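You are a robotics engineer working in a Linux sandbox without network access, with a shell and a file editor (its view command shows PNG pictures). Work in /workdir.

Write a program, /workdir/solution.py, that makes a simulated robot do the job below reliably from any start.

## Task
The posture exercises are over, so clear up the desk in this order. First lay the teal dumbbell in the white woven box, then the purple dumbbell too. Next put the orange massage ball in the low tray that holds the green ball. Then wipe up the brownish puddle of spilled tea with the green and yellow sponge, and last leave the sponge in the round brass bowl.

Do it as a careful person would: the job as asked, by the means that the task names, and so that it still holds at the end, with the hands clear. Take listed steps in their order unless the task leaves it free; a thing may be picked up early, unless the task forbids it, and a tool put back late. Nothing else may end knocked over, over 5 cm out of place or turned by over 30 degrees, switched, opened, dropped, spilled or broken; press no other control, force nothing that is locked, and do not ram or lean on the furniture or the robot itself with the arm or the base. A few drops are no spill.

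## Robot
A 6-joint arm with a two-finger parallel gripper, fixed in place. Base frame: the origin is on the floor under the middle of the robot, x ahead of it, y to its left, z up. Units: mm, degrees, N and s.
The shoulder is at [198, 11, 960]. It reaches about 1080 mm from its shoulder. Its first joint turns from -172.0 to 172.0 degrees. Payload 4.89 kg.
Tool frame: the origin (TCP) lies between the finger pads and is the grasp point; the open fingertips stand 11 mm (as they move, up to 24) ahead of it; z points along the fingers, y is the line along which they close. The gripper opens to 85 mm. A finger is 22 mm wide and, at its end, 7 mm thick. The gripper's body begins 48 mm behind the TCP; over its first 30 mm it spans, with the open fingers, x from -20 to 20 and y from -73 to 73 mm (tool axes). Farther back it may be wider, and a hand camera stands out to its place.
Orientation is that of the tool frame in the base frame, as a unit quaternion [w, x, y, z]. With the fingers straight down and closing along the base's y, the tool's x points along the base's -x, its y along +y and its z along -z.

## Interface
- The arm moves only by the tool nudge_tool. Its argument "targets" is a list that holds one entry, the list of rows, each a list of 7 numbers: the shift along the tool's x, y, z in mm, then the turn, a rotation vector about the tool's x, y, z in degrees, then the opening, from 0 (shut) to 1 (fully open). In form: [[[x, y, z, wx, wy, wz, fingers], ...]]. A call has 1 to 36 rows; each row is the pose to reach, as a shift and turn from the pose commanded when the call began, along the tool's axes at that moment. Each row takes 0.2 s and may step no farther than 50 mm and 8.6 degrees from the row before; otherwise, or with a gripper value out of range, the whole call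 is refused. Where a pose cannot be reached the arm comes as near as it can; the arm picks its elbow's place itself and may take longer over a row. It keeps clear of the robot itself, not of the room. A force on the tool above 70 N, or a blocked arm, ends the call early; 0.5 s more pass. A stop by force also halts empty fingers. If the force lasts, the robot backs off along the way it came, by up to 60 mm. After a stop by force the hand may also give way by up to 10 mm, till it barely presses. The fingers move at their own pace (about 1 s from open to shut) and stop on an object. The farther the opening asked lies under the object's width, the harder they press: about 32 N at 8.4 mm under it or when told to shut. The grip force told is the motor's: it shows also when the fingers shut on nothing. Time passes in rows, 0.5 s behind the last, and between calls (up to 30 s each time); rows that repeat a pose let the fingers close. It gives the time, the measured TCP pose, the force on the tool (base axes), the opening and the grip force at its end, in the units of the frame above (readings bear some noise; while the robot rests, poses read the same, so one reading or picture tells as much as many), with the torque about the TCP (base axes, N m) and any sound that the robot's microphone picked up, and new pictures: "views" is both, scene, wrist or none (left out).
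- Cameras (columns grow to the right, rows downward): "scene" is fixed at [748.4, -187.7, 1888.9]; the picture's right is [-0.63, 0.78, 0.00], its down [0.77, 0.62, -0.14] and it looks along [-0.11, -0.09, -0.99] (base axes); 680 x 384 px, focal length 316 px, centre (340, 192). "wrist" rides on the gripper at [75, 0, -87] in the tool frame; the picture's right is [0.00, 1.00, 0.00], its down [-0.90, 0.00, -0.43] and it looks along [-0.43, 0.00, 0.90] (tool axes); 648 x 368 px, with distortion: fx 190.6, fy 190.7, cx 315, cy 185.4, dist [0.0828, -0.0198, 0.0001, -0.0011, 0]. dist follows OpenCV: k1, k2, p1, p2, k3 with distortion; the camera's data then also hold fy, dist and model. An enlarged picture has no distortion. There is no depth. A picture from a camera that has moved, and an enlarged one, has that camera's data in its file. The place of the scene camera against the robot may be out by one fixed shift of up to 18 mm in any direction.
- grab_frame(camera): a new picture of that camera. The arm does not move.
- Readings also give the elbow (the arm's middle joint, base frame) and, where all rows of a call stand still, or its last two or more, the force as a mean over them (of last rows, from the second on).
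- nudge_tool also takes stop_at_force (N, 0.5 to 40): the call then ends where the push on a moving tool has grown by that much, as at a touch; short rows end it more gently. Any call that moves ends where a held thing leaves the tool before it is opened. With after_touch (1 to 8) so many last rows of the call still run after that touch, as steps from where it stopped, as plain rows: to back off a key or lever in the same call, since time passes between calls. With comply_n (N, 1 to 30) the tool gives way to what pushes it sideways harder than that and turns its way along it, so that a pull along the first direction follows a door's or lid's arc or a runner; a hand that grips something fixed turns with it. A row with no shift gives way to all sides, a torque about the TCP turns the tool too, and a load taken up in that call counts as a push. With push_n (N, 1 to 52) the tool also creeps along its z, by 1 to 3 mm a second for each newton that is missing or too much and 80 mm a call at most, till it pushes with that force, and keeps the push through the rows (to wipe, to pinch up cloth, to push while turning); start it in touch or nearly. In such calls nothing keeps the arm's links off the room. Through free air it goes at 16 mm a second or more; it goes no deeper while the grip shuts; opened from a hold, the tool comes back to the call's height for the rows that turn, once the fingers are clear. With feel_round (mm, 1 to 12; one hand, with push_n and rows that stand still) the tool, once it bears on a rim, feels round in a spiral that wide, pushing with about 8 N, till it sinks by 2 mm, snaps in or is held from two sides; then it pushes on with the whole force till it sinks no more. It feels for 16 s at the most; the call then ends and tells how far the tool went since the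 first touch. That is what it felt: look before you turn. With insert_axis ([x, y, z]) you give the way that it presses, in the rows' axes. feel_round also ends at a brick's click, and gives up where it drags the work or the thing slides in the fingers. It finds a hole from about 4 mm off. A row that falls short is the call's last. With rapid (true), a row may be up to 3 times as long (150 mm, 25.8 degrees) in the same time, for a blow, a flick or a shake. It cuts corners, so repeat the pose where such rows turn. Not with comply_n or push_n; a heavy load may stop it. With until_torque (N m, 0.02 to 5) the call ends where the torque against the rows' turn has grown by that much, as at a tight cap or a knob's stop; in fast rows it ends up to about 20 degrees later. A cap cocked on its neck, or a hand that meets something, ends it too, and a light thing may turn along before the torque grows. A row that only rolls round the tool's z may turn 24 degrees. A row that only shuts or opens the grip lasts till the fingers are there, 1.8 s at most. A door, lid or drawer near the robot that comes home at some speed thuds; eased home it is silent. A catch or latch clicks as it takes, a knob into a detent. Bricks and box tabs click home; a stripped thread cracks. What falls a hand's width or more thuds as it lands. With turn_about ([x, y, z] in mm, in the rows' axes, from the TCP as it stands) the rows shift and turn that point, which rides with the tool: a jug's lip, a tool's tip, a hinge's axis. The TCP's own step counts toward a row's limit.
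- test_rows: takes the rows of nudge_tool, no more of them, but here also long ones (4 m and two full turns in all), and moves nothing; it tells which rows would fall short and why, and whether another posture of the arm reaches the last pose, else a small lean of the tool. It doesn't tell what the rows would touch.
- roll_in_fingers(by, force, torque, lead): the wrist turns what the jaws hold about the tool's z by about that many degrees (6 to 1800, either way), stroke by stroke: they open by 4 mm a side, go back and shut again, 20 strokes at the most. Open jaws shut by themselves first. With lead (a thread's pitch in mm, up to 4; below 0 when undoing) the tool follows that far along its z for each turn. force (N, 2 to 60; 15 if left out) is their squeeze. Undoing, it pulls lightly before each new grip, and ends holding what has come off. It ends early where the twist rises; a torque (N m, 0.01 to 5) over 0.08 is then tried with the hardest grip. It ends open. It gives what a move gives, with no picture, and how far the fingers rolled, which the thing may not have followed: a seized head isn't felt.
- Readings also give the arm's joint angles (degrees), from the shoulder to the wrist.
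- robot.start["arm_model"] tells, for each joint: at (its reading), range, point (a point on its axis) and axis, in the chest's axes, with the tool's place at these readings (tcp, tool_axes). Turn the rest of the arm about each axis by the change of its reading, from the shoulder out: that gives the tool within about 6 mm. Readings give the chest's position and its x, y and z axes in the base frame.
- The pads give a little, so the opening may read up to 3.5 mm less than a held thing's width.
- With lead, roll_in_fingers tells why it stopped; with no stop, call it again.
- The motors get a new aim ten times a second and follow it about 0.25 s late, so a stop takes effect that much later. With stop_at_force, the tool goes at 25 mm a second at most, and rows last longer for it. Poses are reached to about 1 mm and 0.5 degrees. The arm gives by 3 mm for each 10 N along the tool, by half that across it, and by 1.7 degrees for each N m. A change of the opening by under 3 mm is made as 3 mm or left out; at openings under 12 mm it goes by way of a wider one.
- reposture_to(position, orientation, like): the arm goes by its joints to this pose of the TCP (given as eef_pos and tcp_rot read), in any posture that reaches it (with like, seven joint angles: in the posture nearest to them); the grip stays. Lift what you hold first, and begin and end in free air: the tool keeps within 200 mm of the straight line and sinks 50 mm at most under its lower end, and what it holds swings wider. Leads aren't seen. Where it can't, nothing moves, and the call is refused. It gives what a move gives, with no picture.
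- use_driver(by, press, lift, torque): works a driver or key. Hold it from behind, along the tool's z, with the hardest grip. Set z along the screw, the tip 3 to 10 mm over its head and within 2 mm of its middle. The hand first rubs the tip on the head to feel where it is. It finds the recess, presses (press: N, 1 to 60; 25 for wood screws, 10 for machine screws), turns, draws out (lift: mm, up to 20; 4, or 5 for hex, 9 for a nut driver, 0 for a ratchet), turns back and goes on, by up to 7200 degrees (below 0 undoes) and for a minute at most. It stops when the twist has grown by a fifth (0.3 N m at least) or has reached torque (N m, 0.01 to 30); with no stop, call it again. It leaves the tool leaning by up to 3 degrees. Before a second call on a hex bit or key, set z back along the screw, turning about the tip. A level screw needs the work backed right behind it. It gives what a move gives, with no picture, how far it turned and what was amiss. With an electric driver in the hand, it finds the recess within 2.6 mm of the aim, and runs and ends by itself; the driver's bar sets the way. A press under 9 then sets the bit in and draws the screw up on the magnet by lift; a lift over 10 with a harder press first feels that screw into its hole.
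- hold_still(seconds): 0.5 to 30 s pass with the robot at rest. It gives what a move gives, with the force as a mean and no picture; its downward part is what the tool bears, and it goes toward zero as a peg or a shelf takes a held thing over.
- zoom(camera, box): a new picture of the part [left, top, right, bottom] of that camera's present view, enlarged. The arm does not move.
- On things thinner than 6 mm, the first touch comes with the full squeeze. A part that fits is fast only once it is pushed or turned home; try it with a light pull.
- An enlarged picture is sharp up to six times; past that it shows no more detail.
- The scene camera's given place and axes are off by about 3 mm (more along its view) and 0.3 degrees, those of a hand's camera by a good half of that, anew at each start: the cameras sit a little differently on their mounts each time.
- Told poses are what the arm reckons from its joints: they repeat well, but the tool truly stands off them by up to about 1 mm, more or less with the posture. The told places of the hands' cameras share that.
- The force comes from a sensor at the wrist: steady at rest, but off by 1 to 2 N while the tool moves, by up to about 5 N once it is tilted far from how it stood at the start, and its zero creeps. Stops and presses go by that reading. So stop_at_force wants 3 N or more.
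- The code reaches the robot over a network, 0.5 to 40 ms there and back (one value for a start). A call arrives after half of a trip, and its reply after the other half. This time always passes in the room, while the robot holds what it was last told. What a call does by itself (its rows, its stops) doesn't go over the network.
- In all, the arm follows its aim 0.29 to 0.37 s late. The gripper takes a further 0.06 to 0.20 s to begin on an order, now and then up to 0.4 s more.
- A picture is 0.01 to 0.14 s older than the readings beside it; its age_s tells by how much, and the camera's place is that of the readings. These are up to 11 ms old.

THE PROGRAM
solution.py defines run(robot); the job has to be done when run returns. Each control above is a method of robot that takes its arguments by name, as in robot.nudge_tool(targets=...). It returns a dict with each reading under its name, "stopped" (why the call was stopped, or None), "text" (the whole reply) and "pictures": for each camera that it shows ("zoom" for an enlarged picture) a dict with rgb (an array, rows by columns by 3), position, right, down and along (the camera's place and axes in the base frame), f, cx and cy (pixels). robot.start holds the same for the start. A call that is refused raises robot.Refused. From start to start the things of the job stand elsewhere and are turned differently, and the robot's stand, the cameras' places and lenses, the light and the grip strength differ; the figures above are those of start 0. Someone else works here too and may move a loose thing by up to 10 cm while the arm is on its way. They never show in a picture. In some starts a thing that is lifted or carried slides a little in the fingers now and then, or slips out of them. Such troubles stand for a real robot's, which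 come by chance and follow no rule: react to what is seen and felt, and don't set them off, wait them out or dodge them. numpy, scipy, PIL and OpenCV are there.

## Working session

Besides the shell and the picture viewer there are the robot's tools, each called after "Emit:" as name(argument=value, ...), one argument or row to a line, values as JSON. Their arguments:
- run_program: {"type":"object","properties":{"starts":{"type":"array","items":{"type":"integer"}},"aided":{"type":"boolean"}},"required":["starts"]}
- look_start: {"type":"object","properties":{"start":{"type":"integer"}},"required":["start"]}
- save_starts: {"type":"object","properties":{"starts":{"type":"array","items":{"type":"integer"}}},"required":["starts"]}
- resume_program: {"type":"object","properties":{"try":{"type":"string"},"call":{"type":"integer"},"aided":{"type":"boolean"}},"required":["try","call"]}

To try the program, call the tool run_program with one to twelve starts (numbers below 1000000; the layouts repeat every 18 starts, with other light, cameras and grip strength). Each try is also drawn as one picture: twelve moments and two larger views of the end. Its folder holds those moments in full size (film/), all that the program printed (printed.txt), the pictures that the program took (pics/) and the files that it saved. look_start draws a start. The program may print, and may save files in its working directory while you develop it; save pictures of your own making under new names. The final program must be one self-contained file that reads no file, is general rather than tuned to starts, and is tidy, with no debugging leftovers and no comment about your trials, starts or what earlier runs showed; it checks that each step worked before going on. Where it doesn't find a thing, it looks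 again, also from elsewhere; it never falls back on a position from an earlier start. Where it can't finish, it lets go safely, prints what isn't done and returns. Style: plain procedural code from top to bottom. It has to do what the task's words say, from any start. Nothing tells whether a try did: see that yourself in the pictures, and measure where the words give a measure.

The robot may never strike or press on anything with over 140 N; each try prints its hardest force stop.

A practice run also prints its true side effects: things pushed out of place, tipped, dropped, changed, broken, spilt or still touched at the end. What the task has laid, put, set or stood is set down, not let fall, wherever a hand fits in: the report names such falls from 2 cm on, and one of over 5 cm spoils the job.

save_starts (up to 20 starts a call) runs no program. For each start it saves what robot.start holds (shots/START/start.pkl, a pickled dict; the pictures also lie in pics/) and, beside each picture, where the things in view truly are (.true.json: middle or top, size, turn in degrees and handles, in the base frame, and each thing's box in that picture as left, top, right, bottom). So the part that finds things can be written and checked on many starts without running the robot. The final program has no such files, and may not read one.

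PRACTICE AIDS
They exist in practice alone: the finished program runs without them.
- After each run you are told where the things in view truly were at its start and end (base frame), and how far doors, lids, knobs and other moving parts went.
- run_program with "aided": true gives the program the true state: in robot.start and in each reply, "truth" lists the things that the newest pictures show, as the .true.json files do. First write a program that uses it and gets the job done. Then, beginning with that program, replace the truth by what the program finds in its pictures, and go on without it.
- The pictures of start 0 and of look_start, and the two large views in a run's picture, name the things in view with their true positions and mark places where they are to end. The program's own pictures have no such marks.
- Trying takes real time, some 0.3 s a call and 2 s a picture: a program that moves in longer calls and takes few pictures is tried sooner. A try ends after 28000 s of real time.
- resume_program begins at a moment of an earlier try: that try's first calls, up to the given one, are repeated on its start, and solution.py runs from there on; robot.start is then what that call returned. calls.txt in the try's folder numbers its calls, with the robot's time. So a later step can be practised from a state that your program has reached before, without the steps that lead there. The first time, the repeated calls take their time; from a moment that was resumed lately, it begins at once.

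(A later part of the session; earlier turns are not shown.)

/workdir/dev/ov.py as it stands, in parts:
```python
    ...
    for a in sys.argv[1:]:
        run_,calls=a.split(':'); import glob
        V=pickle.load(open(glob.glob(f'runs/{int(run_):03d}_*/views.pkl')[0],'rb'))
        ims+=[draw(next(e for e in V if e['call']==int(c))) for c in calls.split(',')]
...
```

```bash
cd /workdir; sed -n 1,75p runs/008_start3/log.txt | cut -c1-230; cat runs/008_start3/calls.txt | sed -n 1,24p | cut -c1-200
```

```text
  3.7 #2  cont box q 0.73 s 1.00 [ 675.  -542.5  715. ] err [5.  7.5] 0.0 tilt 0
  3.7 #2  cont bowl q 0.80 s 1.00 [805.5 151.  715. ] err [ 1.5 -2. ]
  3.7 #2  loose teal dumbbell q 0.84 s 1.02 [ 665.1 -197.4  747.5] err [ 5.1  2.6 -0.5] 0.1 tilt 0
  3.7 #2  loose purple dumbbell q 0.87 s 1.02 [ 640.4 -307.2  741. ] err [5.4 3.8 0. ] 0.0 tilt 0
  3.7 #2  loose orange ball q 0.80 s 1.11 [727.1   1.8 746.5] err [4.1 0.8 0.5]
  3.7 #2  loose green ball q 0.88 s 1.11 [ 914.7 -156.5  746.5] 
  3.7 #2  loose sponge q 0.90 s 1.08 [ 651.9 -104.6  731. ] err [4.9 2.4 0. ] -0.3 tilt 0
  3.7 #3  cont tray q 0.84 s 1.00 [ 911.3 -117.4  715. ] err [1.3 2.6] 0.6 tilt 0
  9.1 calib [-2.8 -4.   0. ] 715.0 [np.float64(709.82748181986), np.float64(712.8748867914537)]
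  9.1 plan grasp teal dumbbell at [ 663.3 -201.3  753.4] lean 10 j6 -29 spare 243 58.0 0.7s
 12.0 #7  loose teal dumbbell q 0.93 s 0.94 [ 662.6 -200.1  747.5] err [ 2.6 -0.1 -0.5] 0.1 tilt 0
 12.0 #7  loose purple dumbbell q 0.95 s 0.92 [ 637.  -310.4  741. ] err [2.  0.6 0. ] -0.5 tilt 0
 12.0 #7  loose orange ball q 0.85 s 1.03 [724.4  -1.5 746.5] err [ 1.4 -2.5  0.5]
 12.0 #7  loose green ball -
 12.0 #7  loose sponge q 0.99 s 1.03 [ 648.7 -108.8  731. ] err [ 1.7 -1.8  0. ] -0.6 tilt 0
 12.0 plan grasp teal dumbbell at [ 663.6 -200.1  753.4] lean 10 j6 -28 spare 243 58.0 0.6s
 14.7 #9  loose teal dumbbell q 0.94 s 0.93 [ 662.6 -200.4  747.5] err [ 2.6 -0.4 -0.5] -0.7 tilt 0
 14.7 #9  loose purple dumbbell q 0.95 s 0.91 [ 637.  -310.3  741. ] err [2.  0.7 0. ] -0.4 tilt 0
 14.7 #9  loose orange ball q 0.85 s 1.03 [723.9  -1.3 746.5] err [ 0.9 -2.3  0.5]
 14.7 #9  loose green ball -
 14.7 #9  loose sponge q 0.98 s 1.02 [ 647.8 -108.6  731. ] err [ 0.8 -1.6  0. ] -0.5 tilt 0
 20.6 #11 fingers 0 28.7 26.9 F [0.1, -2.6, 0.7] [663.9, -201.1, 753.3]
 25.8 #15 STOP stopped in row 8: the held thing left the tool; the commanded pose is now the measured one [670.4, -414.1, 917.0] F [0.1, 0.4, 0.7] gap 0.0 21.6
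 27.9 PRINT lay the teal dumbbell in the box: stopped in row 8: the held thing left the tool; the commanded pose is now the measured one
 35.4 #19  cont box q 0.72 s 1.00 [ 672.5 -547.5  715. ] err [2.5 2.5] 0.0 tilt 0
 35.4 #19  cont bowl q 0.81 s 1.00 [802.9 146.9 715. ] err [-1.1 -6.1]
 35.4 #19  loose teal dumbbell q 0.85 s 1.03 [ 646.8 -292.7  747.5] err [  4.8   0.3 -19.5] 1.4 tilt 134
 35.4 #19  loose purple dumbbell q 0.70 s 1.03 [ 638.9 -309.8  741. ] err [2.9 0.2 0. ] 0.1 tilt 0
 35.4 #19  loose orange ball q 0.80 s 1.11 [724.4  -2.3 746.5] err [ 1.4 -3.3  0.5]
 35.4 #19  loose green ball q 0.87 s 1.12 [ 911.8 -160.5  746.5] err [ 1.8 -0.5 -5.5]
 35.4 #19  loose sponge q 0.90 s 1.07 [ 649.  -108.4  731. ] err [ 2.  -1.4  0. ] -0.2 tilt 0
 35.4 #20  cont tray q 0.84 s 1.00 [ 908.5 -121.3  715. ] err [-1.5 -1.3] 0.6 tilt 0
 35.4 plan grasp teal dumbbell at [ 647.  -284.6  757.6] lean 39 j6 -72 spare 312 46.0 0.5s
 42.7 #22  loose teal dumbbell q 0.77 s 0.93 [ 645.  -303.1  747.5] err [  3.  -10.1 -19.5] 4.0 tilt 134
 42.7 #22  loose purple dumbbell q 0.80 s 0.89 [ 638.  -309.3  741. ] err [2.  0.7 0. ] -0.5 tilt 0
 42.7 #22  loose orange ball -
 42.7 #22  loose green ball -
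 42.7 #22  loose sponge -
 42.7 plan grasp teal dumbbell at [ 647.5 -285.2  773.9] lean 36 j6 -68 spare 247 58.0 0.4s
 44.9 #24  loose teal dumbbell q 0.80 s 0.93 [ 642.4 -296.6  747.5] err [  0.4  -3.6 -19.5] 1.3 tilt 134
 44.9 #24  loose purple dumbbell q 0.79 s 0.92 [ 637.6 -308.5  741. ] err [1.6 1.5 0. ] -0.3 tilt 0
 44.9 #24  loose orange ball -
 44.9 #24  loose green ball -
 44.9 #24  loose sponge -
 44.9 plan grasp teal dumbbell at [ 645.7 -286.9  774.3] lean 33 j6 -72 spare 257 46.0 0.4s
 47.4 #26  loose teal dumbbell q 0.78 s 0.90 [ 638.8 -298.3  747.5] err [ -3.2  -5.3 -19.5] -0.0 tilt 134
 47.4 #26  loose purple dumbbell q 0.79 s 0.90 [ 637.4 -308.9  741. ] err [1.4 1.1 0. ] -0.2 tilt 0
 47.4 #26  loose orange ball -
 47.4 #26  loose green ball -
 47.4 #26  loose sponge -
 47.4 PRINT lay the teal dumbbell in the box: the teal dumbbell has moved
 57.4 #30  cont box q 0.72 s 1.00 [ 672.5 -547.5  715. ] err [2.5 2.5] 0.0 tilt 0
 57.4 #30  cont bowl q 0.80 s 1.00 [802.9 146.8 715. ] err [-1.1 -6.2]
 57.4 #30  loose teal dumbbell q 0.85 s 1.03 [ 646.8 -292.6  747.5] err [  4.8   0.4 -19.5] 1.3 tilt 134
 57.4 #30  loose purple dumbbell q 0.71 s 1.03 [ 638.7 -309.9  741. ] err [2.7 0.1 0. ] -0.1 tilt 0
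 57.4 #30  loose orange ball q 0.80 s 1.11 [724.3  -2.2 746.5] err [ 1.3 -3.2  0.5]
 57.4 #30  loose green ball q 0.87 s 1.11 [ 911.5 -160.3  746.5] err [ 1.5 -0.3 -5.5]
 57.4 #30  loose sponge q 0.89 s 1.08 [ 649.1 -108.4  731. ] err [ 2.1 -1.4  0. ] 0.0 tilt 0
 57.4 #31  cont tray q 0.83 s 1.00 [ 908.9 -121.3  715. ] err [-1.1 -1.3] 0.2 tilt 0
 57.4 plan grasp teal dumbbell at [ 647.  -284.5  757.6] lean 39 j6 -71 spare 312 58.0 0.4s
 64.5 #33  loose teal dumbbell q 0.77 s 0.94 [ 645.3 -302.   747.5] err [  3.3  -9.  -19.5] 5.1 tilt 134
 64.5 #33  loose purple dumbbell q 0.80 s 0.88 [ 638.  -309.2  741. ] err [2.  0.8 0. ] -0.5 tilt 0
 64.5 #33  loose orange ball -
 64.5 #33  loose green ball -
 64.5 #33  loose sponge -
 64.5 plan grasp teal dumbbell at [ 645.4 -286.1  775.3] lean 33 j6 -72 spare 260 46.0 0.5s
 66.9 #35  loose teal dumbbell q 0.81 s 0.94 [ 641.  -298.1  747.5] err [ -1.   -5.1 -19.5] 1.4 tilt 134
 66.9 #35  loose purple dumbbell q 0.79 s 0.93 [ 637.4 -308.6  741. ] err [1.4 1.4 0. ] -0.2 tilt 0
 66.9 #35  loose orange ball -
 66.9 #35  loose green ball -
 66.9 #35  loose sponge -
 66.9 plan grasp teal dumbbell at [ 646.2 -286.1  773.6] lean 35 j6 -71 spare 254 46.0 0.5s
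 69.4 #37  loose teal dumbbell q 0.75 s 0.89 [ 642.5 -298.1  747.5] err [  0.5  -5.1 -19.5] 6.3 tilt 134
 69.4 #37  loose purple dumbbell q 0.79 s 0.90 [ 637.4 -308.7  741. ] err [1.4 1.3 0. ] -0.2 tilt 0
 69.4 #37  loose orange ball -
1 3.7 s nudge_tool
2 3.7 s grab_frame
3 4.9 s zoom
4 9.1 s nudge_tool
5 9.1 s grab_frame
6 12.0 s nudge_tool
7 12.1 s grab_frame
8 14.7 s nudge_tool
9 14.7 s grab_frame
10 18.3 s nudge_tool
11 20.6 s nudge_tool
12 22.4 s nudge_tool
13 24.1 s nudge_tool
14 25.8 s nudge_tool
15 27.9 s nudge_tool
16 30.5 s hold_still
17 31.6 s nudge_tool
18 35.4 s nudge_tool
19 35.5 s grab_frame
20 36.6 s zoom
21 42.7 s nudge_tool
22 42.7 s grab_frame
23 44.9 s nudge_tool
24 45.0 s grab_frame
```

```bash
cd /workdir; for s in 4 5; do echo S$s; grep -E "STOP|PRINT|TRUTH MOVED|SHORT|==|touch|held|fingers|plan" runs/008_start$s/log.txt | cut -c1-260 | head -36; done
```

```text
S4
  8.8 plan grasp teal dumbbell at [ 679.  -151.7  753.4] lean 10 j6 -14 spare 239 58.0 0.7s
 11.5 plan grasp teal dumbbell at [ 679.2 -151.7  753.4] lean 10 j6 -14 spare 239 58.0 0.6s
 19.9 #11 fingers 0 28.8 24.2 F [0.9, -2.8, 1.7] [679.1, -152.9, 753.7]
 29.0 #16  held teal dumbbell in tool [0.3 1.6 6.5] rot [-14.3   1.4 179. ] err [ 3.6  2.5 -0.3] 0.5 tilt 0 gap 28.8 24.2 F [-0.1, 0.9, -19.5]
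 36.9 #19 STOP stopped in row 13: the force on the tool changed by as much as was asked; the commanded pose now lies on the row's line, as far al [673.2, -435.4, 762.3] F [1.4, 0.0, -16.8] gap 28.8 23.6
 40.0 #19 touch at [ 673.2 -435.2  761.9] lean 9 j6 -39 spare 130 dz 0.4 F [1.4, 0.0, -16.8]
 42.9 #20 fingers 46 46.5 0.0 F [-0.3, 0.2, -0.1] [673.2, -435.2, 761.0]
 47.7 == lay the teal dumbbell in the box True
 47.7 plan grasp purple dumbbell at [ 633.4 -265.2  753.2] lean 20 j6 -38 spare 328 58.0 0.5s
 51.0 plan grasp purple dumbbell at [ 634.  -262.9  753.2] lean 20 j6 -38 spare 328 58.0 0.5s
 59.2 #29 fingers 0 28.8 23.1 F [-0.4, -2.3, 2.5] [633.8, -263.8, 754.4]
 61.1 #31 STOP stopped in row 5: the held thing left the tool; the commanded pose is now the measured one [633.8, -262.8, 843.3] F [-0.7, 1.3, 0.8] gap 0.0 10.5
 62.7 PRINT lay the purple dumbbell in the box: stopped in row 5: the held thing left the tool; the commanded pose is now the measured one
 70.9 plan grasp purple dumbbell at [ 628.9 -187.6  747. ] lean 0 j6 -36 spare 324 58.0 0.6s
 76.5 plan grasp purple dumbbell at [ 628.4 -187.   747. ] lean 0 j6 -37 spare 325 58.0 0.5s
 85.0 #42 fingers 0 28.8 24.1 F [0.5, -1.6, -0.3] [628.3, -188.0, 747.1]
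 93.6 #47  held purple dumbbell in tool [ 0.8 -0.6  6.5] rot [  0.3  26.2 174.9] err [ 2.4  0.3 -0.3] 3.0 tilt 120 gap 28.8 23.8 F [0.3, 1.0, -10.0]
103.4 #51  held purple dumbbell in tool [-0.4  0.6  1.3] rot [   2.4   -3.4 -179.5] err [-2.7  2.6  4.8] -0.7 tilt 99 gap 28.8 23.8 F [-1.1, 0.5, -9.5]
105.6 #53  held purple dumbbell in tool [-1.1  6.3 -3. ] rot [ -9.7  -5.2 175.9] err [-4.  -4.   9.4] 3.3 tilt 113 gap 28.8 24.2 F [-0.2, 0.6, -9.9]
107.5 #55  held purple dumbbell in tool [3.3 9.2 9.8] rot [  7.1  10.5 173.4] err [ 1.3 -8.7 -3.1] 6.7 tilt 118 gap 28.8 23.6 F [0.1, 0.3, -9.9]
110.1 #57  held purple dumbbell in tool [-0.4  0.6  1.5] rot [   1.5   -1.1 -179.6] err [-1.6  0.6  4.7] -0.5 tilt 113 gap 28.8 24.4 F [-0.4, 0.6, -9.8]
112.2 #59  held purple dumbbell in tool [1.6 5.3 5.4] rot [  6.1 -13.2 178.9] err [ 0.6 -4.3  0.8] 1.3 tilt 113 gap 28.8 23.7 F [-0.5, 0.3, -9.6]
119.5 #61  held purple dumbbell in tool [-0.1  1.2  0.7] rot [   2.1   -0.7 -179.7] err [3.4 1.9 5.1] 0.6 tilt 128 gap 28.8 23.5 F [-0.2, 1.0, -10.0]
126.8 #63  held purple dumbbell in tool [-0.1  4.7  1. ] rot [ -2.1   4.5 177. ] err [-1.7 -3.1  5.6] 3.3 tilt 113 gap 28.8 23.7 F [0.0, 0.4, -10.2]
134.7 #66 STOP stopped in row 9: the force on the tool changed by as much as was asked; the commanded pose now lies on the row's line, as far alo [665.4, -540.0, 764.8] F [-0.3, 0.8, -9.8] gap 28.3 23.8
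137.1 #66 touch at [ 666.  -540.4  757.5] lean 11 j6 122 spare 153 dz 7.3 F [-0.3, 0.8, -9.8]
139.1 #67 fingers 46 45.9 0.0 F [0.0, 0.5, -0.3] [666.4, -540.1, 765.5]
143.9 == lay the purple dumbbell in the box True
143.9 plan grasp orange ball at [753.5  24.  750.5] lean 0 j6 156 spare 227 85.0 0.2s
149.5 plan grasp orange ball at [747.8  24.5 750.5] lean 0 j6 155 spare 233 85.0 0.2s
157.5 #76 fingers 0 58.5 22.4 F [-0.2, 0.2, 0.2] [748.1, 24.6, 750.4]
171.1 #82  held orange ball in tool [-2.6  0.4  6.9] rot [0. 0. 0.] err [ 2.4  4.6 -1.5] gap 58.5 22.2 F [-0.4, 0.6, -1.7]
175.7 #84  held orange ball in tool [-2.2  0.5  6.4] rot [-0. -0.  0.] err [ 3.  -1.  -0.7] gap 58.5 22.6 F [-0.2, 0.9, -2.1]
180.5 #86  held orange ball in tool [-2.6  1.   7.4] rot [-0. -0.  0.] err [-1.7 -2.7 -1.9] gap 58.5 22.7 F [0.4, 1.0, -1.3]
185.7 #89 STOP stopped in row 13: the force on the tool changed by as much as was asked; the commanded pose now lies on the row's line, as far al [911.6, -31.2, 756.1] F [0.3, 1.0, -0.1] gap 58.5 22.7
188.8 #89 touch at [911.  -31.4 759.9] lean 0 j6 123 spare 67 dz -3.8 F [0.3, 1.0, -0.1]
S5
  4.7 TRUTH MOVED orange ball [702.  19. 746.] -> [ 860. -160.  752.]
  9.9 plan grasp teal dumbbell at [ 668.1 -172.   753.4] lean 10 j6 -20 spare 246 58.0 0.7s
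 12.7 plan grasp teal dumbbell at [ 669.4 -172.1  753.4] lean 10 j6 -20 spare 244 58.0 0.6s
 21.1 #11 fingers 0 28.4 34.1 F [-0.4, -1.1, 1.8] [669.0, -172.3, 753.2]
 23.0 #13 STOP stopped in row 5: the held thing left the tool; the commanded pose is now the measured one [668.9, -171.9, 843.6] F [0.4, -0.7, -0.9] gap 0.0 18.0
 24.3 PRINT lay the teal dumbbell in the box: stopped in row 5: the held thing left the tool; the commanded pose is now the measured one
 32.6 plan grasp teal dumbbell at [ 671.8 -134.7  753.4] lean 10 j6 -17 spare 251 58.0 0.9s
 39.1 plan grasp teal dumbbell at [ 673.2 -134.3  753.4] lean 10 j6 -17 spare 249 58.0 0.5s
 47.5 #24 fingers 0 28.4 33.9 F [0.0, -1.8, 0.9] [672.9, -134.7, 753.6]
 57.5 #29  held teal dumbbell in tool [-1.4  0.5 12.9] rot [-13.2  -0.5 179.5] err [3.5 1.1 1.2] 0.5 tilt 60 gap 28.8 33.8 F [0.2, -1.1, -20.2]
 65.4 #32 STOP stopped in row 12: the force on the tool changed by as much as was asked; the commanded pose now lies on the row's line, as far al [623.8, -498.5, 769.9] F [1.5, -1.4, -16.6] gap 28.8 33.7
 68.4 #32 touch at [ 623.5 -498.   768.5] lean 8 j6 -49 spare 140 dz 1.4 F [1.5, -1.4, -16.6]
 71.4 #33 fingers 46 46.4 0.0 F [0.2, -1.2, 1.0] [623.4, -497.9, 769.1]
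 76.3 == lay the teal dumbbell in the box True
 76.3 plan grasp purple dumbbell at [ 650.3 -304.9  747. ] lean 0 j6 -33 spare 257 58.0 0.4s
 79.5 plan grasp purple dumbbell at [ 650.  -304.9  747. ] lean 0 j6 -33 spare 258 58.0 0.4s
 88.3 #42 fingers 0 28.4 33.5 F [-0.2, -1.7, 0.7] [650.3, -305.2, 747.1]
 91.8 #45 STOP stopped in row 4: the held thing left the tool; the commanded pose is now the measured one [649.5, -304.3, 910.1] F [0.0, -1.0, -0.4] gap 0.0 9.8
 93.6 PRINT lay the purple dumbbell in the box: stopped in row 4: the held thing left the tool; the commanded pose is now the measured one
100.6 plan grasp purple dumbbell at [ 649.8 -304.5  747. ] lean 0 j6 -34 spare 258 58.0 0.6s
106.2 plan grasp purple dumbbell at [ 650.5 -305.5  747. ] lean 0 j6 -34 spare 257 58.0 0.4s
114.9 #56 fingers 0 28.8 34.1 F [-1.1, -3.1, 0.1] [650.8, -305.7, 746.8]
124.3 #62  held purple dumbbell in tool [0.2 0.5 5. ] rot [   4.3   -5.5 -179.7] err [3.8 0.9 5.1] -0.1 tilt 1 gap 28.8 33.7 F [-0.1, -0.2, -10.1]
132.2 #65 STOP stopped in row 6: the force on the tool changed by as much as was asked; the commanded pose now lies on the row's line, as far alo [630.2, -588.9, 768.1] F [-0.2, -0.3, -6.9] gap 28.8 33.4
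133.8 PRINT lay the purple dumbbell in the box: the purple dumbbell did not come to rest where it should
149.4 #72  held purple dumbbell in tool [ 0.   0.1 18.5] rot [   5.4  -10.8 -179.1] err [3.2 0.6 4.7] -0.6 tilt 4 gap 28.8 33.5 F [0.1, -0.4, -9.7]
157.3 #75 STOP stopped in row 8: the force on the tool changed by as much as was asked; the commanded pose now lies on the row's line, as far alo [633.8, -590.8, 774.8] F [0.4, 0.7, -9.7] gap 28.8 33.9
159.5 #75 touch at [ 633.2 -590.4  767. ] lean 8 j6 -57 spare 62 dz 7.8 F [0.4, 0.7, -9.7]
161.5 #76 fingers 46 46.4 0.0 F [0.6, -0.3, 0.9] [633.7, -590.6, 775.8]
166.5 == lay the purple dumbbell in the box True
166.5 plan grasp orange ball at [704.7  18.1 750.5] lean 0 j6 -9 spare 277 85.0 0.2s
172.5 plan grasp orange ball at [704.5  19.8 750.5] lean 0 j6 2 spare 277 85.0 0.2s
174.3 plan grasp orange ball at [704.5  19.5 750.5] lean 0 j6 -3 spare 277 85.0 0.2s
182.3 #87 fingers 0 57.6 31.4 F [0.3, -0.2, 0.2] [704.3, 20.0, 750.3]
188.4 #91  held orange ball in tool [-1.7  0.2  6.5] rot [0. 0. 0.] err [ 3.6 -1.  -0.5] gap 57.6 31.7 F [-0.3, -0.2, -1.7]
193.7 #94 STOP stopped in row 13: the force on the tool changed by as much as was asked; the commanded pose now lies on the row's line, as far al [858.4, -82.4, 755.8] F [0.2, 0.0, 0.4] gap 57.6 31.4
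```

View /workdir/runs/008_start3/film.png

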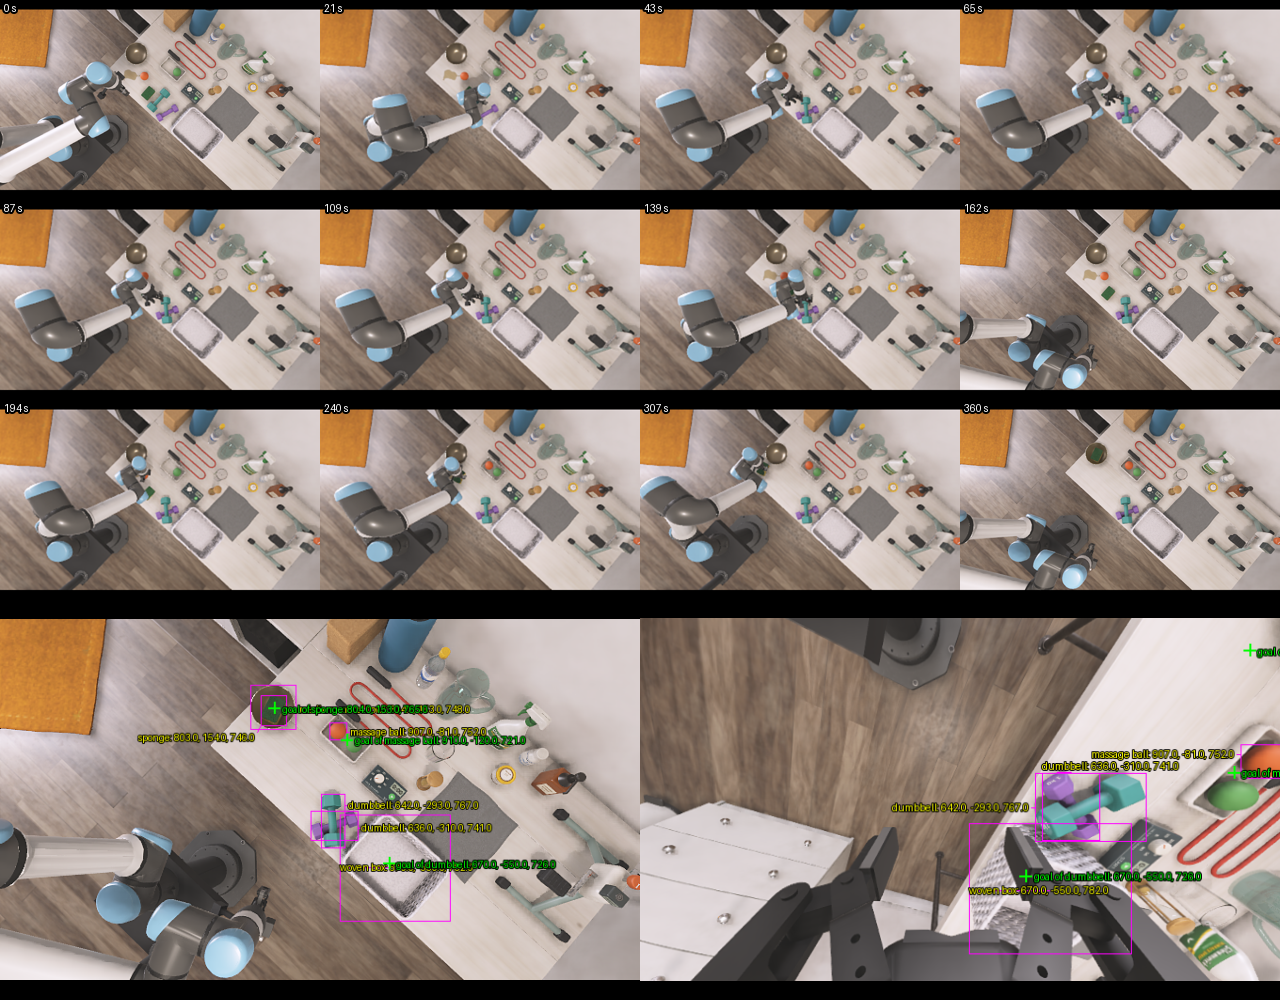

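```bash
cd /workdir; sed -n 9,100p runs/008_start1/log.txt | grep -v " -$" | cut -c1-200
```

```text
  8.9 calib [4.5 9.1 0. ] 715.0 [np.float64(708.7288039866746), np.float64(711.0231151771458)]
  8.9 plan grasp teal dumbbell at [ 667.9 -222.5  753.4] lean 10 j6 -37 spare 235 58.0 1.4s
 12.8 #7  loose teal dumbbell q 0.91 s 0.95 [ 667.4 -222.5  747.5] err [ 0.4  1.5 -0.5] 0.6 tilt 0
 12.8 #7  loose purple dumbbell q 0.95 s 0.66 [ 750.7 -365.1  741. ] err [0.7 3.9 0. ] 0.0 tilt 0
 12.8 #7  loose sponge q 0.98 s 1.02 [643.7 -89.5 731. ] err [-1.3 -2.5  0. ] 0.3 tilt 0
 12.8 plan grasp teal dumbbell at [ 668.4 -222.4  753.4] lean 10 j6 -38 spare 235 58.0 1.0s
 12.8 TRUTH MOVED teal dumbbell [ 667. -224.  748.] -> [ 711. -278.  748.]
 15.8 #9  loose teal dumbbell q 0.94 s 0.58 [ 711.8 -275.7  747.5] err [ 0.8  2.3 -0.5] 0.1 tilt 0
 15.8 #9  loose purple dumbbell q 0.92 s 0.56 [ 750.2 -364.4  741. ] err [0.2 4.6 0. ] 0.1 tilt 0
 15.8 #9  loose sponge q 0.97 s 1.02 [643.5 -90.2 731. ] err [-1.5 -3.2  0. ] 0.2 tilt 0
 15.8 PRINT lay the teal dumbbell in the box: the teal dumbbell has moved
 24.4 #13  cont box q 0.73 s 1.00 [ 717.6 -595.2  715. ] err [-2.4  4.8] 0.0 tilt 0
 24.4 #13  cont bowl q 0.83 s 1.00 [977.4  86.9 715. ] err [-4.6 -2.1]
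 24.4 #13  loose teal dumbbell q 0.89 s 0.97 [ 710.6 -276.3  747.5] err [-0.4  1.7 -0.5] 0.0 tilt 0
 24.4 #13  loose purple dumbbell q 0.90 s 0.96 [ 749.1 -366.4  741. ] err [-0.9  2.6  0. ] -0.3 tilt 0
 24.4 #13  loose orange ball q 0.84 s 1.10 [800.1 -69.4 746.5] err [-0.9 -1.4  0.5]
 24.4 #13  loose green ball q 0.88 s 1.10 [ 922.3 -239.1  746.5] err [-0.7 -1.1 -5.5]
 24.4 #13  loose sponge q 0.91 s 1.09 [645.5 -86.7 731. ] err [0.5 0.3 0. ] -0.1 tilt 0
 24.4 #14  cont tray q 0.78 s 1.00 [ 917.9 -197.9  715. ] err [-4.1  0.1] 0.3 tilt 0
 24.4 plan grasp teal dumbbell at [ 711.7 -276.2  753.4] lean 10 j6 -35 spare 173 58.0 1.2s
 31.2 #16  loose teal dumbbell q 0.90 s 0.94 [ 712.3 -277.2  747.5] err [ 1.3  0.8 -0.5] 0.3 tilt 0
 31.2 #16  loose purple dumbbell q 0.96 s 0.64 [ 750.5 -366.3  741. ] err [0.5 2.7 0. ] 0.2 tilt 0
 31.2 #16  loose orange ball q 0.82 s 1.03 [797.4 -71.1 746.5] err [-3.6 -3.1  0.5]
 31.2 #16  loose green ball q 0.61 s 0.85 [ 919.  -237.6  752.5] err [-4.   0.4  0.5]
 31.2 #16  loose sponge q 0.97 s 1.02 [644.6 -91.4 731. ] err [-0.4 -4.4  0. ] 0.2 tilt 0
 31.2 plan grasp teal dumbbell at [ 713.3 -277.1  753.4] lean 10 j6 -36 spare 171 58.0 1.0s
 34.2 #18  loose teal dumbbell q 0.91 s 0.93 [ 712.6 -276.9  747.5] err [ 1.6  1.1 -0.5] 1.6 tilt 0
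 34.2 #18  loose purple dumbbell q 0.96 s 0.56 [ 750.4 -365.5  741. ] err [0.4 3.5 0. ] 0.3 tilt 0
 34.2 #18  loose orange ball q 0.82 s 0.88 [797.6 -75.6 746.5] err [-3.4 -7.6  0.5]
 34.2 #18  loose sponge q 0.96 s 1.02 [644.8 -92.  731. ] err [-0.2 -5.   0. ] 0.3 tilt 0
 40.3 #20 fingers 0 28.3 22.1 F [-0.4, -2.4, 1.0] [713.3, -277.8, 753.7]
 49.6 #25  held teal dumbbell in tool [-0.5  1.5 11.1] rot [-13.4  -1.9 179.2] err [ 0.2  2.  -4.9] 0.3 tilt 0 gap 28.3 21.7 F [-0.1, 0.3, -20.0]
 49.6 #25  loose purple dumbbell q 0.85 s 0.91 [ 749.2 -371.1  741. ] err [-0.8 -2.1  0. ] 0.6 tilt 0
 49.6 #25  cont box q 0.62 s 0.54 [ 723.7 -597.7  715. ] err [3.7 2.3] 0.0 tilt 0
 57.5 #28 STOP stopped in row 14: the force on the tool changed by as much as was asked; the commanded pose now lies on the row's line, as far al [724.1, -549.1, 763.1] F [-0.3, 0.8, -19.3] gap 28.3 2
 60.9 #28 touch at [ 724.9 -548.9  766.6] lean 9 j6 -46 spare 30 dz -3.5 F [-0.3, 0.8, -19.3]
 63.8 #29 fingers 46 46.4 0.1 F [0.1, 0.6, -0.5] [725.2, -548.7, 763.1]
 69.0 #32  loose teal dumbbell q 0.91 s 0.96 [ 721.6 -548.5  756. ] err [-0.4  1.5  0. ] 0.3 tilt 0
 69.0 #32  loose purple dumbbell q 0.92 s 0.91 [ 748.8 -371.   741. ] err [-1.2 -2.   0. ] 0.4 tilt 0
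 69.0 == lay the teal dumbbell in the box True
 69.0 plan grasp purple dumbbell at [ 748.7 -369.3  750.8] lean 10 j6 -39 spare 160 58.0 0.9s
 72.6 #34  loose purple dumbbell q 0.93 s 0.90 [ 750.2 -367.6  741. ] err [0.2 1.4 0. ] 0.3 tilt 0
 72.6 #34  loose orange ball q 0.81 s 1.03 [797.9 -72.  746.5] err [-3.1 -4.   0.5]
 72.6 plan grasp purple dumbbell at [ 750.1 -365.9  750.8] lean 10 j6 -39 spare 160 58.0 1.0s
 75.6 #36  loose purple dumbbell q 0.93 s 0.89 [ 750.6 -367.3  741. ] err [0.6 1.7 0. ] 0.3 tilt 0
 81.6 #38 fingers 0 28.9 21.1 F [-0.4, -2.6, 1.3] [749.9, -367.2, 750.7]
 90.1 #43  held purple dumbbell in tool [ 1.4  1.2 22.1] rot [ -15.    19.7 -177.2] err [ -1.   -0.9 -11.8] -1.4 tilt 0 gap 28.9 21.5 F [0.0, 0.9, -8.8]
 90.1 #43  loose teal dumbbell q 0.93 s 0.92 [ 723.5 -551.2  756. ] err [ 1.5 -1.2  0. ] 0.8 tilt 0
 90.1 #43  cont box q 0.55 s 0.62 [ 731.7 -597.1  715. ] err [11.7  2.9] -3.3 tilt 0
 93.0 #45  held purple dumbbell in tool [ 1.2  1.1 22.4] rot [ -15.3   20.  -177.5] err [  0.1  -2.2 -12.7] -1.2 tilt 10 gap 28.9 21.1 F [0.7, 0.7, -9.5]
 93.0 #45  loose teal dumbbell q 0.93 s 0.54 [ 720.2 -550.8  756. ] err [-1.8 -0.8  0. ] -0.1 tilt 0
 93.0 #45  cont box q 0.75 s 0.38 [ 715.4 -592.2  715. ] err [-4.6  7.8] 3.2 tilt 0
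 95.3 #47  held purple dumbbell in tool [ 1.2  1.1 22.6] rot [ -14.8   19.1 -177.3] err [  0.9  -1.4 -12.8] -2.1 tilt 10 gap 28.9 21.8 F [0.5, 0.2, -10.0]
 95.3 #47  loose teal dumbbell q 0.93 s 0.87 [ 723.3 -551.2  756. ] err [ 1.3 -1.2  0. ] 0.4 tilt 0
 95.3 #47  cont box q 0.49 s 0.48 [ 757.8 -624.7  715. ] err [ 37.8 -24.7] -89.9 tilt 0
 96.9 #49  held purple dumbbell in tool [ 1.2  1.  22.4] rot [ -15.    19.2 -177.3] err [  0.4  -1.7 -12.9] -1.9 tilt 10 gap 28.9 21.7 F [-0.7, 0.5, -9.2]
 96.9 #49  loose teal dumbbell q 0.93 s 0.61 [ 723.  -551.2  756. ] err [ 1.  -1.2  0. ] 0.1 tilt 0
 96.9 #49  cont box q 0.65 s 0.37 [ 712.8 -594.7  715. ] err [-7.2  5.3] 0.0 tilt 0
 98.8 #51  held purple dumbbell in tool [ 0.9  0.8 22.1] rot [ -15.    20.7 -177.2] err [  0.5  -1.5 -12.1] -1.9 tilt 10 gap 28.9 21.9 F [-0.2, -0.3, -8.8]
 98.8 #51  loose teal dumbbell q 0.93 s 0.89 [ 723.4 -551.1  756. ] err [ 1.4 -1.1  0. ] 0.6 tilt 0
 98.8 #51  cont box q 0.54 s 0.50 [ 755.1 -624.6  715. ] err [ 35.1 -24.6] -89.8 tilt 0
100.5 #53  held purple dumbbell in tool [ 1.2  1.  22. ] rot [ -14.9   19.8 -177.2] err [  0.1  -2.1 -12.2] -1.9 tilt 10 gap 28.9 22.1 F [0.2, 0.1, -8.9]
100.5 #53  loose teal dumbbell q 0.93 s 0.64 [ 722.9 -550.9  756. ] err [ 0.9 -0.9  0. ] 0.1 tilt 0
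100.5 #53  cont box q 0.67 s 0.36 [ 712.6 -594.6  715. ] err [-7.4  5.4] 0.0 tilt 0
102.2 #55  held purple dumbbell in tool [ 1.1  0.9 22.3] rot [ -14.9   20.6 -177.2] err [  0.7  -2.3 -12.3] -1.9 tilt 10 gap 28.9 22.5 F [0.3, 0.3, -10.0]
102.2 #55  loose teal dumbbell q 0.93 s 0.89 [ 723.3 -551.   756. ] err [ 1.3 -1.   0. ] 0.6 tilt 0
102.2 #55  cont box q 0.53 s 0.50 [ 754.9 -624.4  715. ] err [ 34.9 -24.4] -89.8 tilt 0
104.0 #57  held purple dumbbell in tool [ 0.9  0.8 22.7] rot [ -14.9   19.5 -177.4] err [  0.7  -2.6 -12. ] -2.0 tilt 10 gap 28.9 21.8 F [-0.2, -0.2, -9.0]
104.0 #57  loose teal dumbbell q 0.93 s 0.64 [ 723.  -551.4  756. ] err [ 1.  -1.4  0. ] 0.0 tilt 0
104.0 #57  cont box q 0.67 s 0.35 [ 712.6 -594.4  715. ] err [-7.4  5.6] 0.1 tilt 0
104.0 PRINT lay the purple dumbbell in the box: the box keeps changing its place
113.3 #61  cont box q 0.72 s 1.00 [ 717.  -595.2  715. ] err [-3.   4.8] 0.0 tilt 0
113.3 #61  cont bowl q 0.82 s 1.00 [977.4  87.  715. ] err [-4.6 -2. ]
113.3 #61  loose teal dumbbell q 0.88 s 0.98 [ 720.9 -545.3  756. ] err [-1.1  4.7  0. ] 0.1 tilt 0
113.3 #61  loose orange ball q 0.86 s 1.08 [800.1 -69.3 746.5] err [-0.9 -1.3  0.5]
113.3 #61  loose green ball q 0.89 s 1.09 [ 922.1 -239.2  746.5] err [-0.9 -1.2 -5.5]
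113.3 #61  loose sponge q 0.91 s 1.09 [645.4 -86.7 731. ] err [0.4 0.3 0. ] 0.1 tilt 0
113.3 #62  cont tray q 0.78 s 1.00 [ 917.8 -197.9  715. ] err [-4.2  0.1] 0.3 tilt 0
120.0 #64  held purple dumbbell in tool [ 1.3  1.  22.4] rot [ -14.7   17.6 -177.5] err [  0.8  -1.8 -12.3] -2.1 tilt 10 gap 28.9 21.8 F [0.0, -0.3, -8.9]
120.0 #64  loose teal dumbbell q 0.93 s 0.86 [ 723.2 -550.9  756. ] err [ 1.2 -0.9  0. ] 0.4 tilt 0
```

```bash
cd /workdir; grep -E "cont tray|green ball q|held orange|PRINT|MOVED" runs/008_start6/log.txt | cut -c1-200 | head -50; echo; grep -E "cont tray|green ball q|held orange|PRINT|MOVED" runs/008_start1/log.txt | cut -c1-200 | sed -n 8,50p
```

```text
  3.4 #2  loose green ball q 0.89 s 1.12 [ 845.2 -114.7  746.5] 
  3.4 #3  cont tray q 0.70 s 1.00 [ 842.1 -153.6  715. ] err [ 3.1 -9.6] 0.1 tilt 0
117.4 #57  held orange ball in tool [-1.  -1.6  5.4] rot [0. 0. 0.] err [ 1.6 -1.1  0.3] gap 58.5 24.5 F [-0.1, 0.5, -1.1]
117.4 #57  cont tray q 0.79 s 0.63 [ 836.3 -148.8  715. ] err [-2.7 -4.8] 2.0 tilt 0
122.0 #59  held orange ball in tool [-0.6 -1.4  5.6] rot [ 0.  0. -0.] err [-1.1 -2.  -0.4] gap 58.5 24.1 F [0.4, 0.3, -1.3]
122.0 #59  loose green ball q 0.97 s 1.03 [ 838.6 -103.3  752.5] err [-1.4  0.7  0.5]
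122.0 #59  cont tray q 0.61 s 0.81 [ 836.1 -139.4  715. ] err [-2.9  4.6] -0.1 tilt 0
126.5 #61  held orange ball in tool [-0.7 -1.8  5.2] rot [ 0. -0. -0.] err [ 1.9 -1.3 -0.1] gap 58.5 24.1 F [0.2, 0.6, -1.0]
126.5 #61  cont tray q 0.77 s 0.63 [ 836.2 -148.6  715. ] err [-2.8 -4.6] 1.4 tilt 0
131.1 #63  held orange ball in tool [-0.7 -1.6  5.4] rot [-0.  0. -0.] err [-0.5 -1.5 -0. ] gap 58.5 24.6 F [0.4, 0.8, -1.3]
131.1 #63  loose green ball q 0.96 s 1.03 [ 838.7 -103.3  752.5] err [-1.3  0.7  0.5]
131.1 #63  cont tray q 0.60 s 0.80 [ 836.2 -138.8  715. ] err [-2.8  5.2] -0.4 tilt 0
135.7 #65  held orange ball in tool [-0.4 -1.4  5.8] rot [ 0. -0. -0.] err [ 0.8 -0.7 -0.2] gap 58.5 24.6 F [0.3, 0.3, -1.6]
135.7 #65  cont tray q 0.79 s 0.63 [ 836.4 -148.2  715. ] err [-2.6 -4.2] 1.3 tilt 0
140.2 #67  held orange ball in tool [-0.4 -1.5  5.5] rot [ 0.  0. -0.] err [-0.8 -2.  -0.6] gap 58.5 24.5 F [0.3, 0.6, -1.0]
140.2 #67  loose green ball q 0.97 s 1.02 [ 838.4 -103.5  752.5] err [-1.6  0.5  0.5]
140.2 #67  cont tray q 0.61 s 0.81 [ 836. -140.  715.] err [-3.  4.] -0.0 tilt 0
144.8 #69  held orange ball in tool [-0.7 -1.4  5.4] rot [ 0.  0. -0.] err [ 1.3 -1.   0.3] gap 58.5 25.0 F [0.6, 0.7, -1.2]
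144.8 #69  cont tray q 0.78 s 0.63 [ 836.3 -149.1  715. ] err [-2.7 -5.1] 1.2 tilt 0
149.3 #71  held orange ball in tool [-0.6 -1.4  5.6] rot [ 0. -0. -0.] err [-1.1 -1.3  0. ] gap 58.5 24.5 F [0.4, 0.2, -1.1]
149.3 #71  loose green ball q 0.97 s 1.02 [ 838.6 -103.3  752.5] err [-1.4  0.7  0.5]
149.3 #71  cont tray q 0.60 s 0.81 [ 836.  -139.7  715. ] err [-3.   4.3] -0.1 tilt 0
149.3 PRINT put the orange ball in the tray: the tray keeps changing its place
159.0 #75  loose green ball q 0.89 s 1.12 [ 839.8 -105.3  746.5] err [-0.2 -1.3 -5.5]
159.0 #76  cont tray q 0.72 s 1.00 [ 837.1 -144.3  715. ] err [-1.9 -0.3] -0.1 tilt 0
165.5 #78  held orange ball in tool [-0.9 -1.3  5.5] rot [-0. -0. -0.] err [ 1.5 -0.6  0.2] gap 58.5 24.5 F [0.5, 0.5, -1.1]
165.5 #78  cont tray q 0.77 s 0.63 [ 835.7 -149.   715. ] err [-3.3 -5. ] 1.4 tilt 0
170.1 #80  held orange ball in tool [-0.5 -1.   5.3] rot [-0.  0. -0.] err [-0.8 -0.9  0.4] gap 58.5 24.7 F [0.2, 0.7, -1.1]
170.1 #80  loose green ball q 0.97 s 1.03 [ 838.9 -103.2  752.5] err [-1.1  0.8  0.5]
170.1 #80  cont tray q 0.60 s 0.81 [ 836.3 -138.4  715. ] err [-2.7  5.6] -0.5 tilt 0
174.6 #82  held orange ball in tool [-0.7 -1.4  5.3] rot [-0.  0. -0.] err [ 1.  -0.6  0.5] gap 58.5 24.6 F [0.3, 0.7, -1.4]
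174.6 #82  cont tray q 0.77 s 0.64 [ 836.4 -149.3  715. ] err [-2.6 -5.3] 1.3 tilt 0
179.2 #84  held orange ball in tool [-0.6 -1.3  5.6] rot [-0.  0. -0.] err [-0.1 -1.2  0.1] gap 58.5 24.6 F [0.3, 0.4, -1.2]
179.2 #84  loose green ball q 0.97 s 1.03 [ 838.7 -103.3  752.5] err [-1.3  0.7  0.5]
179.2 #84  cont tray q 0.61 s 0.80 [ 836.3 -139.8  715. ] err [-2.7  4.2] -0.1 tilt 0
183.8 #86  held orange ball in tool [-0.8 -1.6  5.3] rot [-0.  0. -0.] err [ 1.4 -1.1  0.5] gap 58.5 24.2 F [0.6, 0.7, -1.1]
183.8 #86  cont tray q 0.78 s 0.63 [ 836.3 -149.   715. ] err [-2.7 -5. ] 1.4 tilt 0
188.3 #88  held orange ball in tool [-0.7 -1.6  5.8] rot [-0.  0. -0.] err [-0.6 -2.  -0.3] gap 58.5 24.5 F [0.4, 0.7, -1.3]
188.3 #88  loose green ball q 0.97 s 1.03 [ 838.5 -103.5  752.5] err [-1.5  0.5  0.5]
188.3 #88  cont tray q 0.63 s 0.80 [ 836.1 -139.6  715. ] err [-2.9  4.4] 0.0 tilt 0
192.9 #90  held orange ball in tool [-0.4 -1.2  5.6] rot [-0.  0. -0.] err [ 1.5 -0.7  0.2] gap 58.5 24.1 F [0.4, 0.4, -1.5]
192.9 #90  cont tray q 0.78 s 0.64 [ 836.5 -149.   715. ] err [-2.5 -5. ] 1.0 tilt 0
197.5 #92  held orange ball in tool [-0.5 -1.2  5.4] rot [-0.  0. -0.] err [-0.5 -1.4 -0.1] gap 58.5 25.1 F [0.1, 0.9, -1.2]
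197.5 #92  loose green ball q 0.96 s 1.03 [ 838.8 -103.5  752.5] err [-1.2  0.5  0.5]
197.5 #92  cont tray q 0.60 s 0.81 [ 836.2 -139.8  715. ] err [-2.8  4.2] -0.1 tilt 0
197.5 PRINT put the orange ball in the tray: the tray keeps changing its place
207.1 #96  loose green ball q 0.90 s 1.12 [ 839.9 -105.3  746.5] err [-0.1 -1.3 -5.5]
207.1 #97  cont tray q 0.72 s 1.00 [ 837.1 -144.3  715. ] err [-1.9 -0.3] -0.1 tilt 0
213.6 #99  held orange ball in tool [-0.6 -1.4  5.6] rot [-0.  0. -0.] err [ 0.8 -1.3 -0.2] gap 58.5 24.1 F [0.0, 0.1, -1.3]
213.6 #99  cont tray q 0.78 s 0.62 [ 835.9 -149.2  715. ] err [-3.1 -5.2] 1.3 tilt 0

104.0 PRINT lay the purple dumbbell in the box: the box keeps changing its place
113.3 #61  loose green ball q 0.89 s 1.09 [ 922.1 -239.2  746.5] err [-0.9 -1.2 -5.5]
113.3 #62  cont tray q 0.78 s 1.00 [ 917.8 -197.9  715. ] err [-4.2  0.1] 0.3 tilt 0
164.1 #89  held orange ball in tool [-2.6  0.9 11.9] rot [0. 0. 0.] err [ 2.1 -0.7 -5.9] gap 58.8 20.4 F [0.1, 0.6, -1.6]
164.1 #89  cont tray q 0.94 s 0.63 [ 918.5 -194.2  715. ] err [-3.5  3.8] -1.7 tilt 0
168.6 #91  held orange ball in tool [-3.5  1.1 12.2] rot [ 0. -0.  0.] err [ 1.2  2.6 -6.5] gap 58.8 20.9 F [0.3, 0.1, -1.1]
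168.6 #91  loose green ball q 0.93 s 1.03 [ 922.1 -236.8  752.5] err [-0.9  1.2  0.5]
168.6 #91  cont tray q 0.88 s 0.78 [ 920.1 -197.5  715. ] err [-1.9  0.5] 0.3 tilt 0
173.3 #93  held orange ball in tool [-2.2  1.2 11.5] rot [ 0. -0.  0.] err [ 2.2  0.1 -5.8] gap 58.8 20.5 F [0.3, 0.2, -1.8]
173.3 #93  cont tray q 0.95 s 0.63 [ 918.4 -194.6  715. ] err [-3.6  3.4] -1.2 tilt 0
182.6 #97  held orange ball in tool [-4.2  0.5 13.9] rot [0. 0. 0.] err [-1.3  2.1 -8.7] gap 58.8 20.8 F [-0.2, -0.7, -1.3]
182.6 #97  loose green ball q 0.94 s 1.03 [ 922.9 -237.2  752.5] err [-0.1  0.8  0.5]
182.6 #97  cont tray q 0.87 s 0.76 [ 921.6 -198.7  715. ] err [-0.4 -0.7] 0.3 tilt 0
191.9 #101  held orange ball in tool [-2.4  1.9 11.3] rot [0. 0. 0.] err [ 1.7  0.1 -6. ] gap 58.8 20.7 F [0.0, 0.6, -1.9]
191.9 #101  cont tray q 0.96 s 0.63 [ 919.4 -194.5  715. ] err [-2.6  3.5] -0.6 tilt 0
196.7 #103  held orange ball in tool [-3.4  0.4 12.8] rot [0. 0. 0.] err [-1.  -2.5 -7.4] gap 58.8 20.9 F [-0.1, 0.5, -2.0]
196.7 #103  cont tray q 0.85 s 0.63 [ 922.9 -195.5  715. ] err [0.9 2.5] 0.4 tilt 0
209.4 #107  held orange ball in tool [-4.3  0.5 14. ] rot [0. 0. 0.] err [-2.1  2.2 -8.7] gap 58.8 21.3 F [-0.1, 0.0, -1.9]
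209.4 #107  loose green ball q 0.94 s 1.03 [ 923.  -237.2  752.5] err [0.  0.8 0.5]
209.4 #107  cont tray q 0.85 s 0.75 [ 921.8 -199.7  715. ] err [-0.2 -1.7] 0.2 tilt 0
218.8 #111  held orange ball in tool [-2.3  1.6 11.2] rot [0. 0. 0.] err [ 1.8  0.8 -5.9] gap 58.8 20.6 F [0.0, 0.1, -1.2]
218.8 #111  cont tray q 0.95 s 0.63 [ 919.3 -193.2  715. ] err [-2.7  4.8] -0.8 tilt 0
218.8 PRINT put the orange ball in the tray: the tray keeps changing its place
228.9 #115  loose green ball q 0.89 s 1.09 [ 922.2 -239.2  746.5] err [-0.8 -1.2 -5.5]
228.9 #116  cont tray q 0.78 s 1.00 [ 917.8 -197.9  715. ] err [-4.2  0.1] 0.3 tilt 0
240.2 #120  held orange ball in tool [-4.5  0.5 13.6] rot [-0.  0.  0.] err [-2.   2.1 -8.2] gap 58.8 20.3 F [-0.4, -0.3, -1.2]
240.2 #120  loose green ball q 0.94 s 1.03 [ 922.9 -237.3  752.5] err [-0.1  0.7  0.5]
240.2 #120  cont tray q 0.86 s 0.75 [ 921.7 -199.   715. ] err [-0.3 -1. ] -0.0 tilt 0
249.5 #124  held orange ball in tool [-2.2  1.3 11.2] rot [-0.  0.  0.] err [ 2.  -0.1 -5.8] gap 58.8 21.0 F [0.5, 0.7, -1.7]
249.5 #124  cont tray q 0.95 s 0.63 [ 919.3 -194.5  715. ] err [-2.7  3.5] -0.8 tilt 0
254.2 #126  held orange ball in tool [-3.6  0.7 13. ] rot [-0.  0.  0.] err [-1.3 -1.6 -6.9] gap 58.8 20.6 F [0.0, 0.3, -1.7]
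254.2 #126  cont tray q 0.85 s 0.63 [ 923.1 -195.4  715. ] err [1.1 2.6] 0.6 tilt 0
266.9 #130  held orange ball in tool [-4.4  0.5 13.9] rot [-0.  0. -0.] err [-2.1  2.1 -8.9] gap 58.8 20.7 F [0.0, 0.0, -0.7]
266.9 #130  loose green ball q 0.94 s 1.03 [ 923.1 -237.2  752.5] err [0.1 0.8 0.5]
266.9 #130  cont tray q 0.85 s 0.74 [ 921.9 -199.5  715. ] err [-0.1 -1.5] 0.3 tilt 0
276.5 #134  held orange ball in tool [-2.4  1.3 11.6] rot [-0.  0. -0.] err [ 1.6  0.6 -5.5] gap 58.8 21.2 F [-0.3, 0.1, -1.7]
276.5 #134  cont tray q 0.95 s 0.63 [ 918.9 -194.7  715. ] err [-3.1  3.3] -1.3 tilt 0
285.8 #138  held orange ball in tool [-4.4  0.5 13.8] rot [-0.  0. -0.] err [-2.   1.6 -8.5] gap 58.8 21.2 F [-0.2, 0.2, -1.1]
285.8 #138  loose green ball q 0.94 s 1.03 [ 923.  -237.2  752.5] err [-0.   0.8  0.5]
285.8 #138  cont tray q 0.87 s 0.75 [ 921.9 -198.8  715. ] err [-0.1 -0.8] 0.2 tilt 0
295.1 #142  held orange ball in tool [-2.7  1.2 11.2] rot [-0.  0. -0.] err [ 1.6  0.2 -5.7] gap 58.8 20.5 F [-0.6, 0.5, -1.4]
295.1 #142  cont tray q 0.96 s 0.63 [ 919.3 -195.   715. ] err [-2.7  3. ] -0.8 tilt 0
304.4 #146  held orange ball in tool [-4.5  0.3 14. ] rot [ 0.  0. -0.] err [-1.6  1.8 -9. ] gap 58.8 20.8 F [-0.5, -0.4, -1.1]
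```

```bash
cd /workdir; sed -i "s/run_,calls=a.split(':'); import glob/run_,calls=a.split(':'); import glob; r_,s_=run_.split('.')/; s/f'runs\/{int(run_):03d}_\*\/views.pkl'/f'runs\/{int(r_):03d}_start{s_}\/views.pkl'/" dev/ov.py; python3 dev/ov.py 8.1:43,47,49,89,91,36
```

```text
(no output)
```

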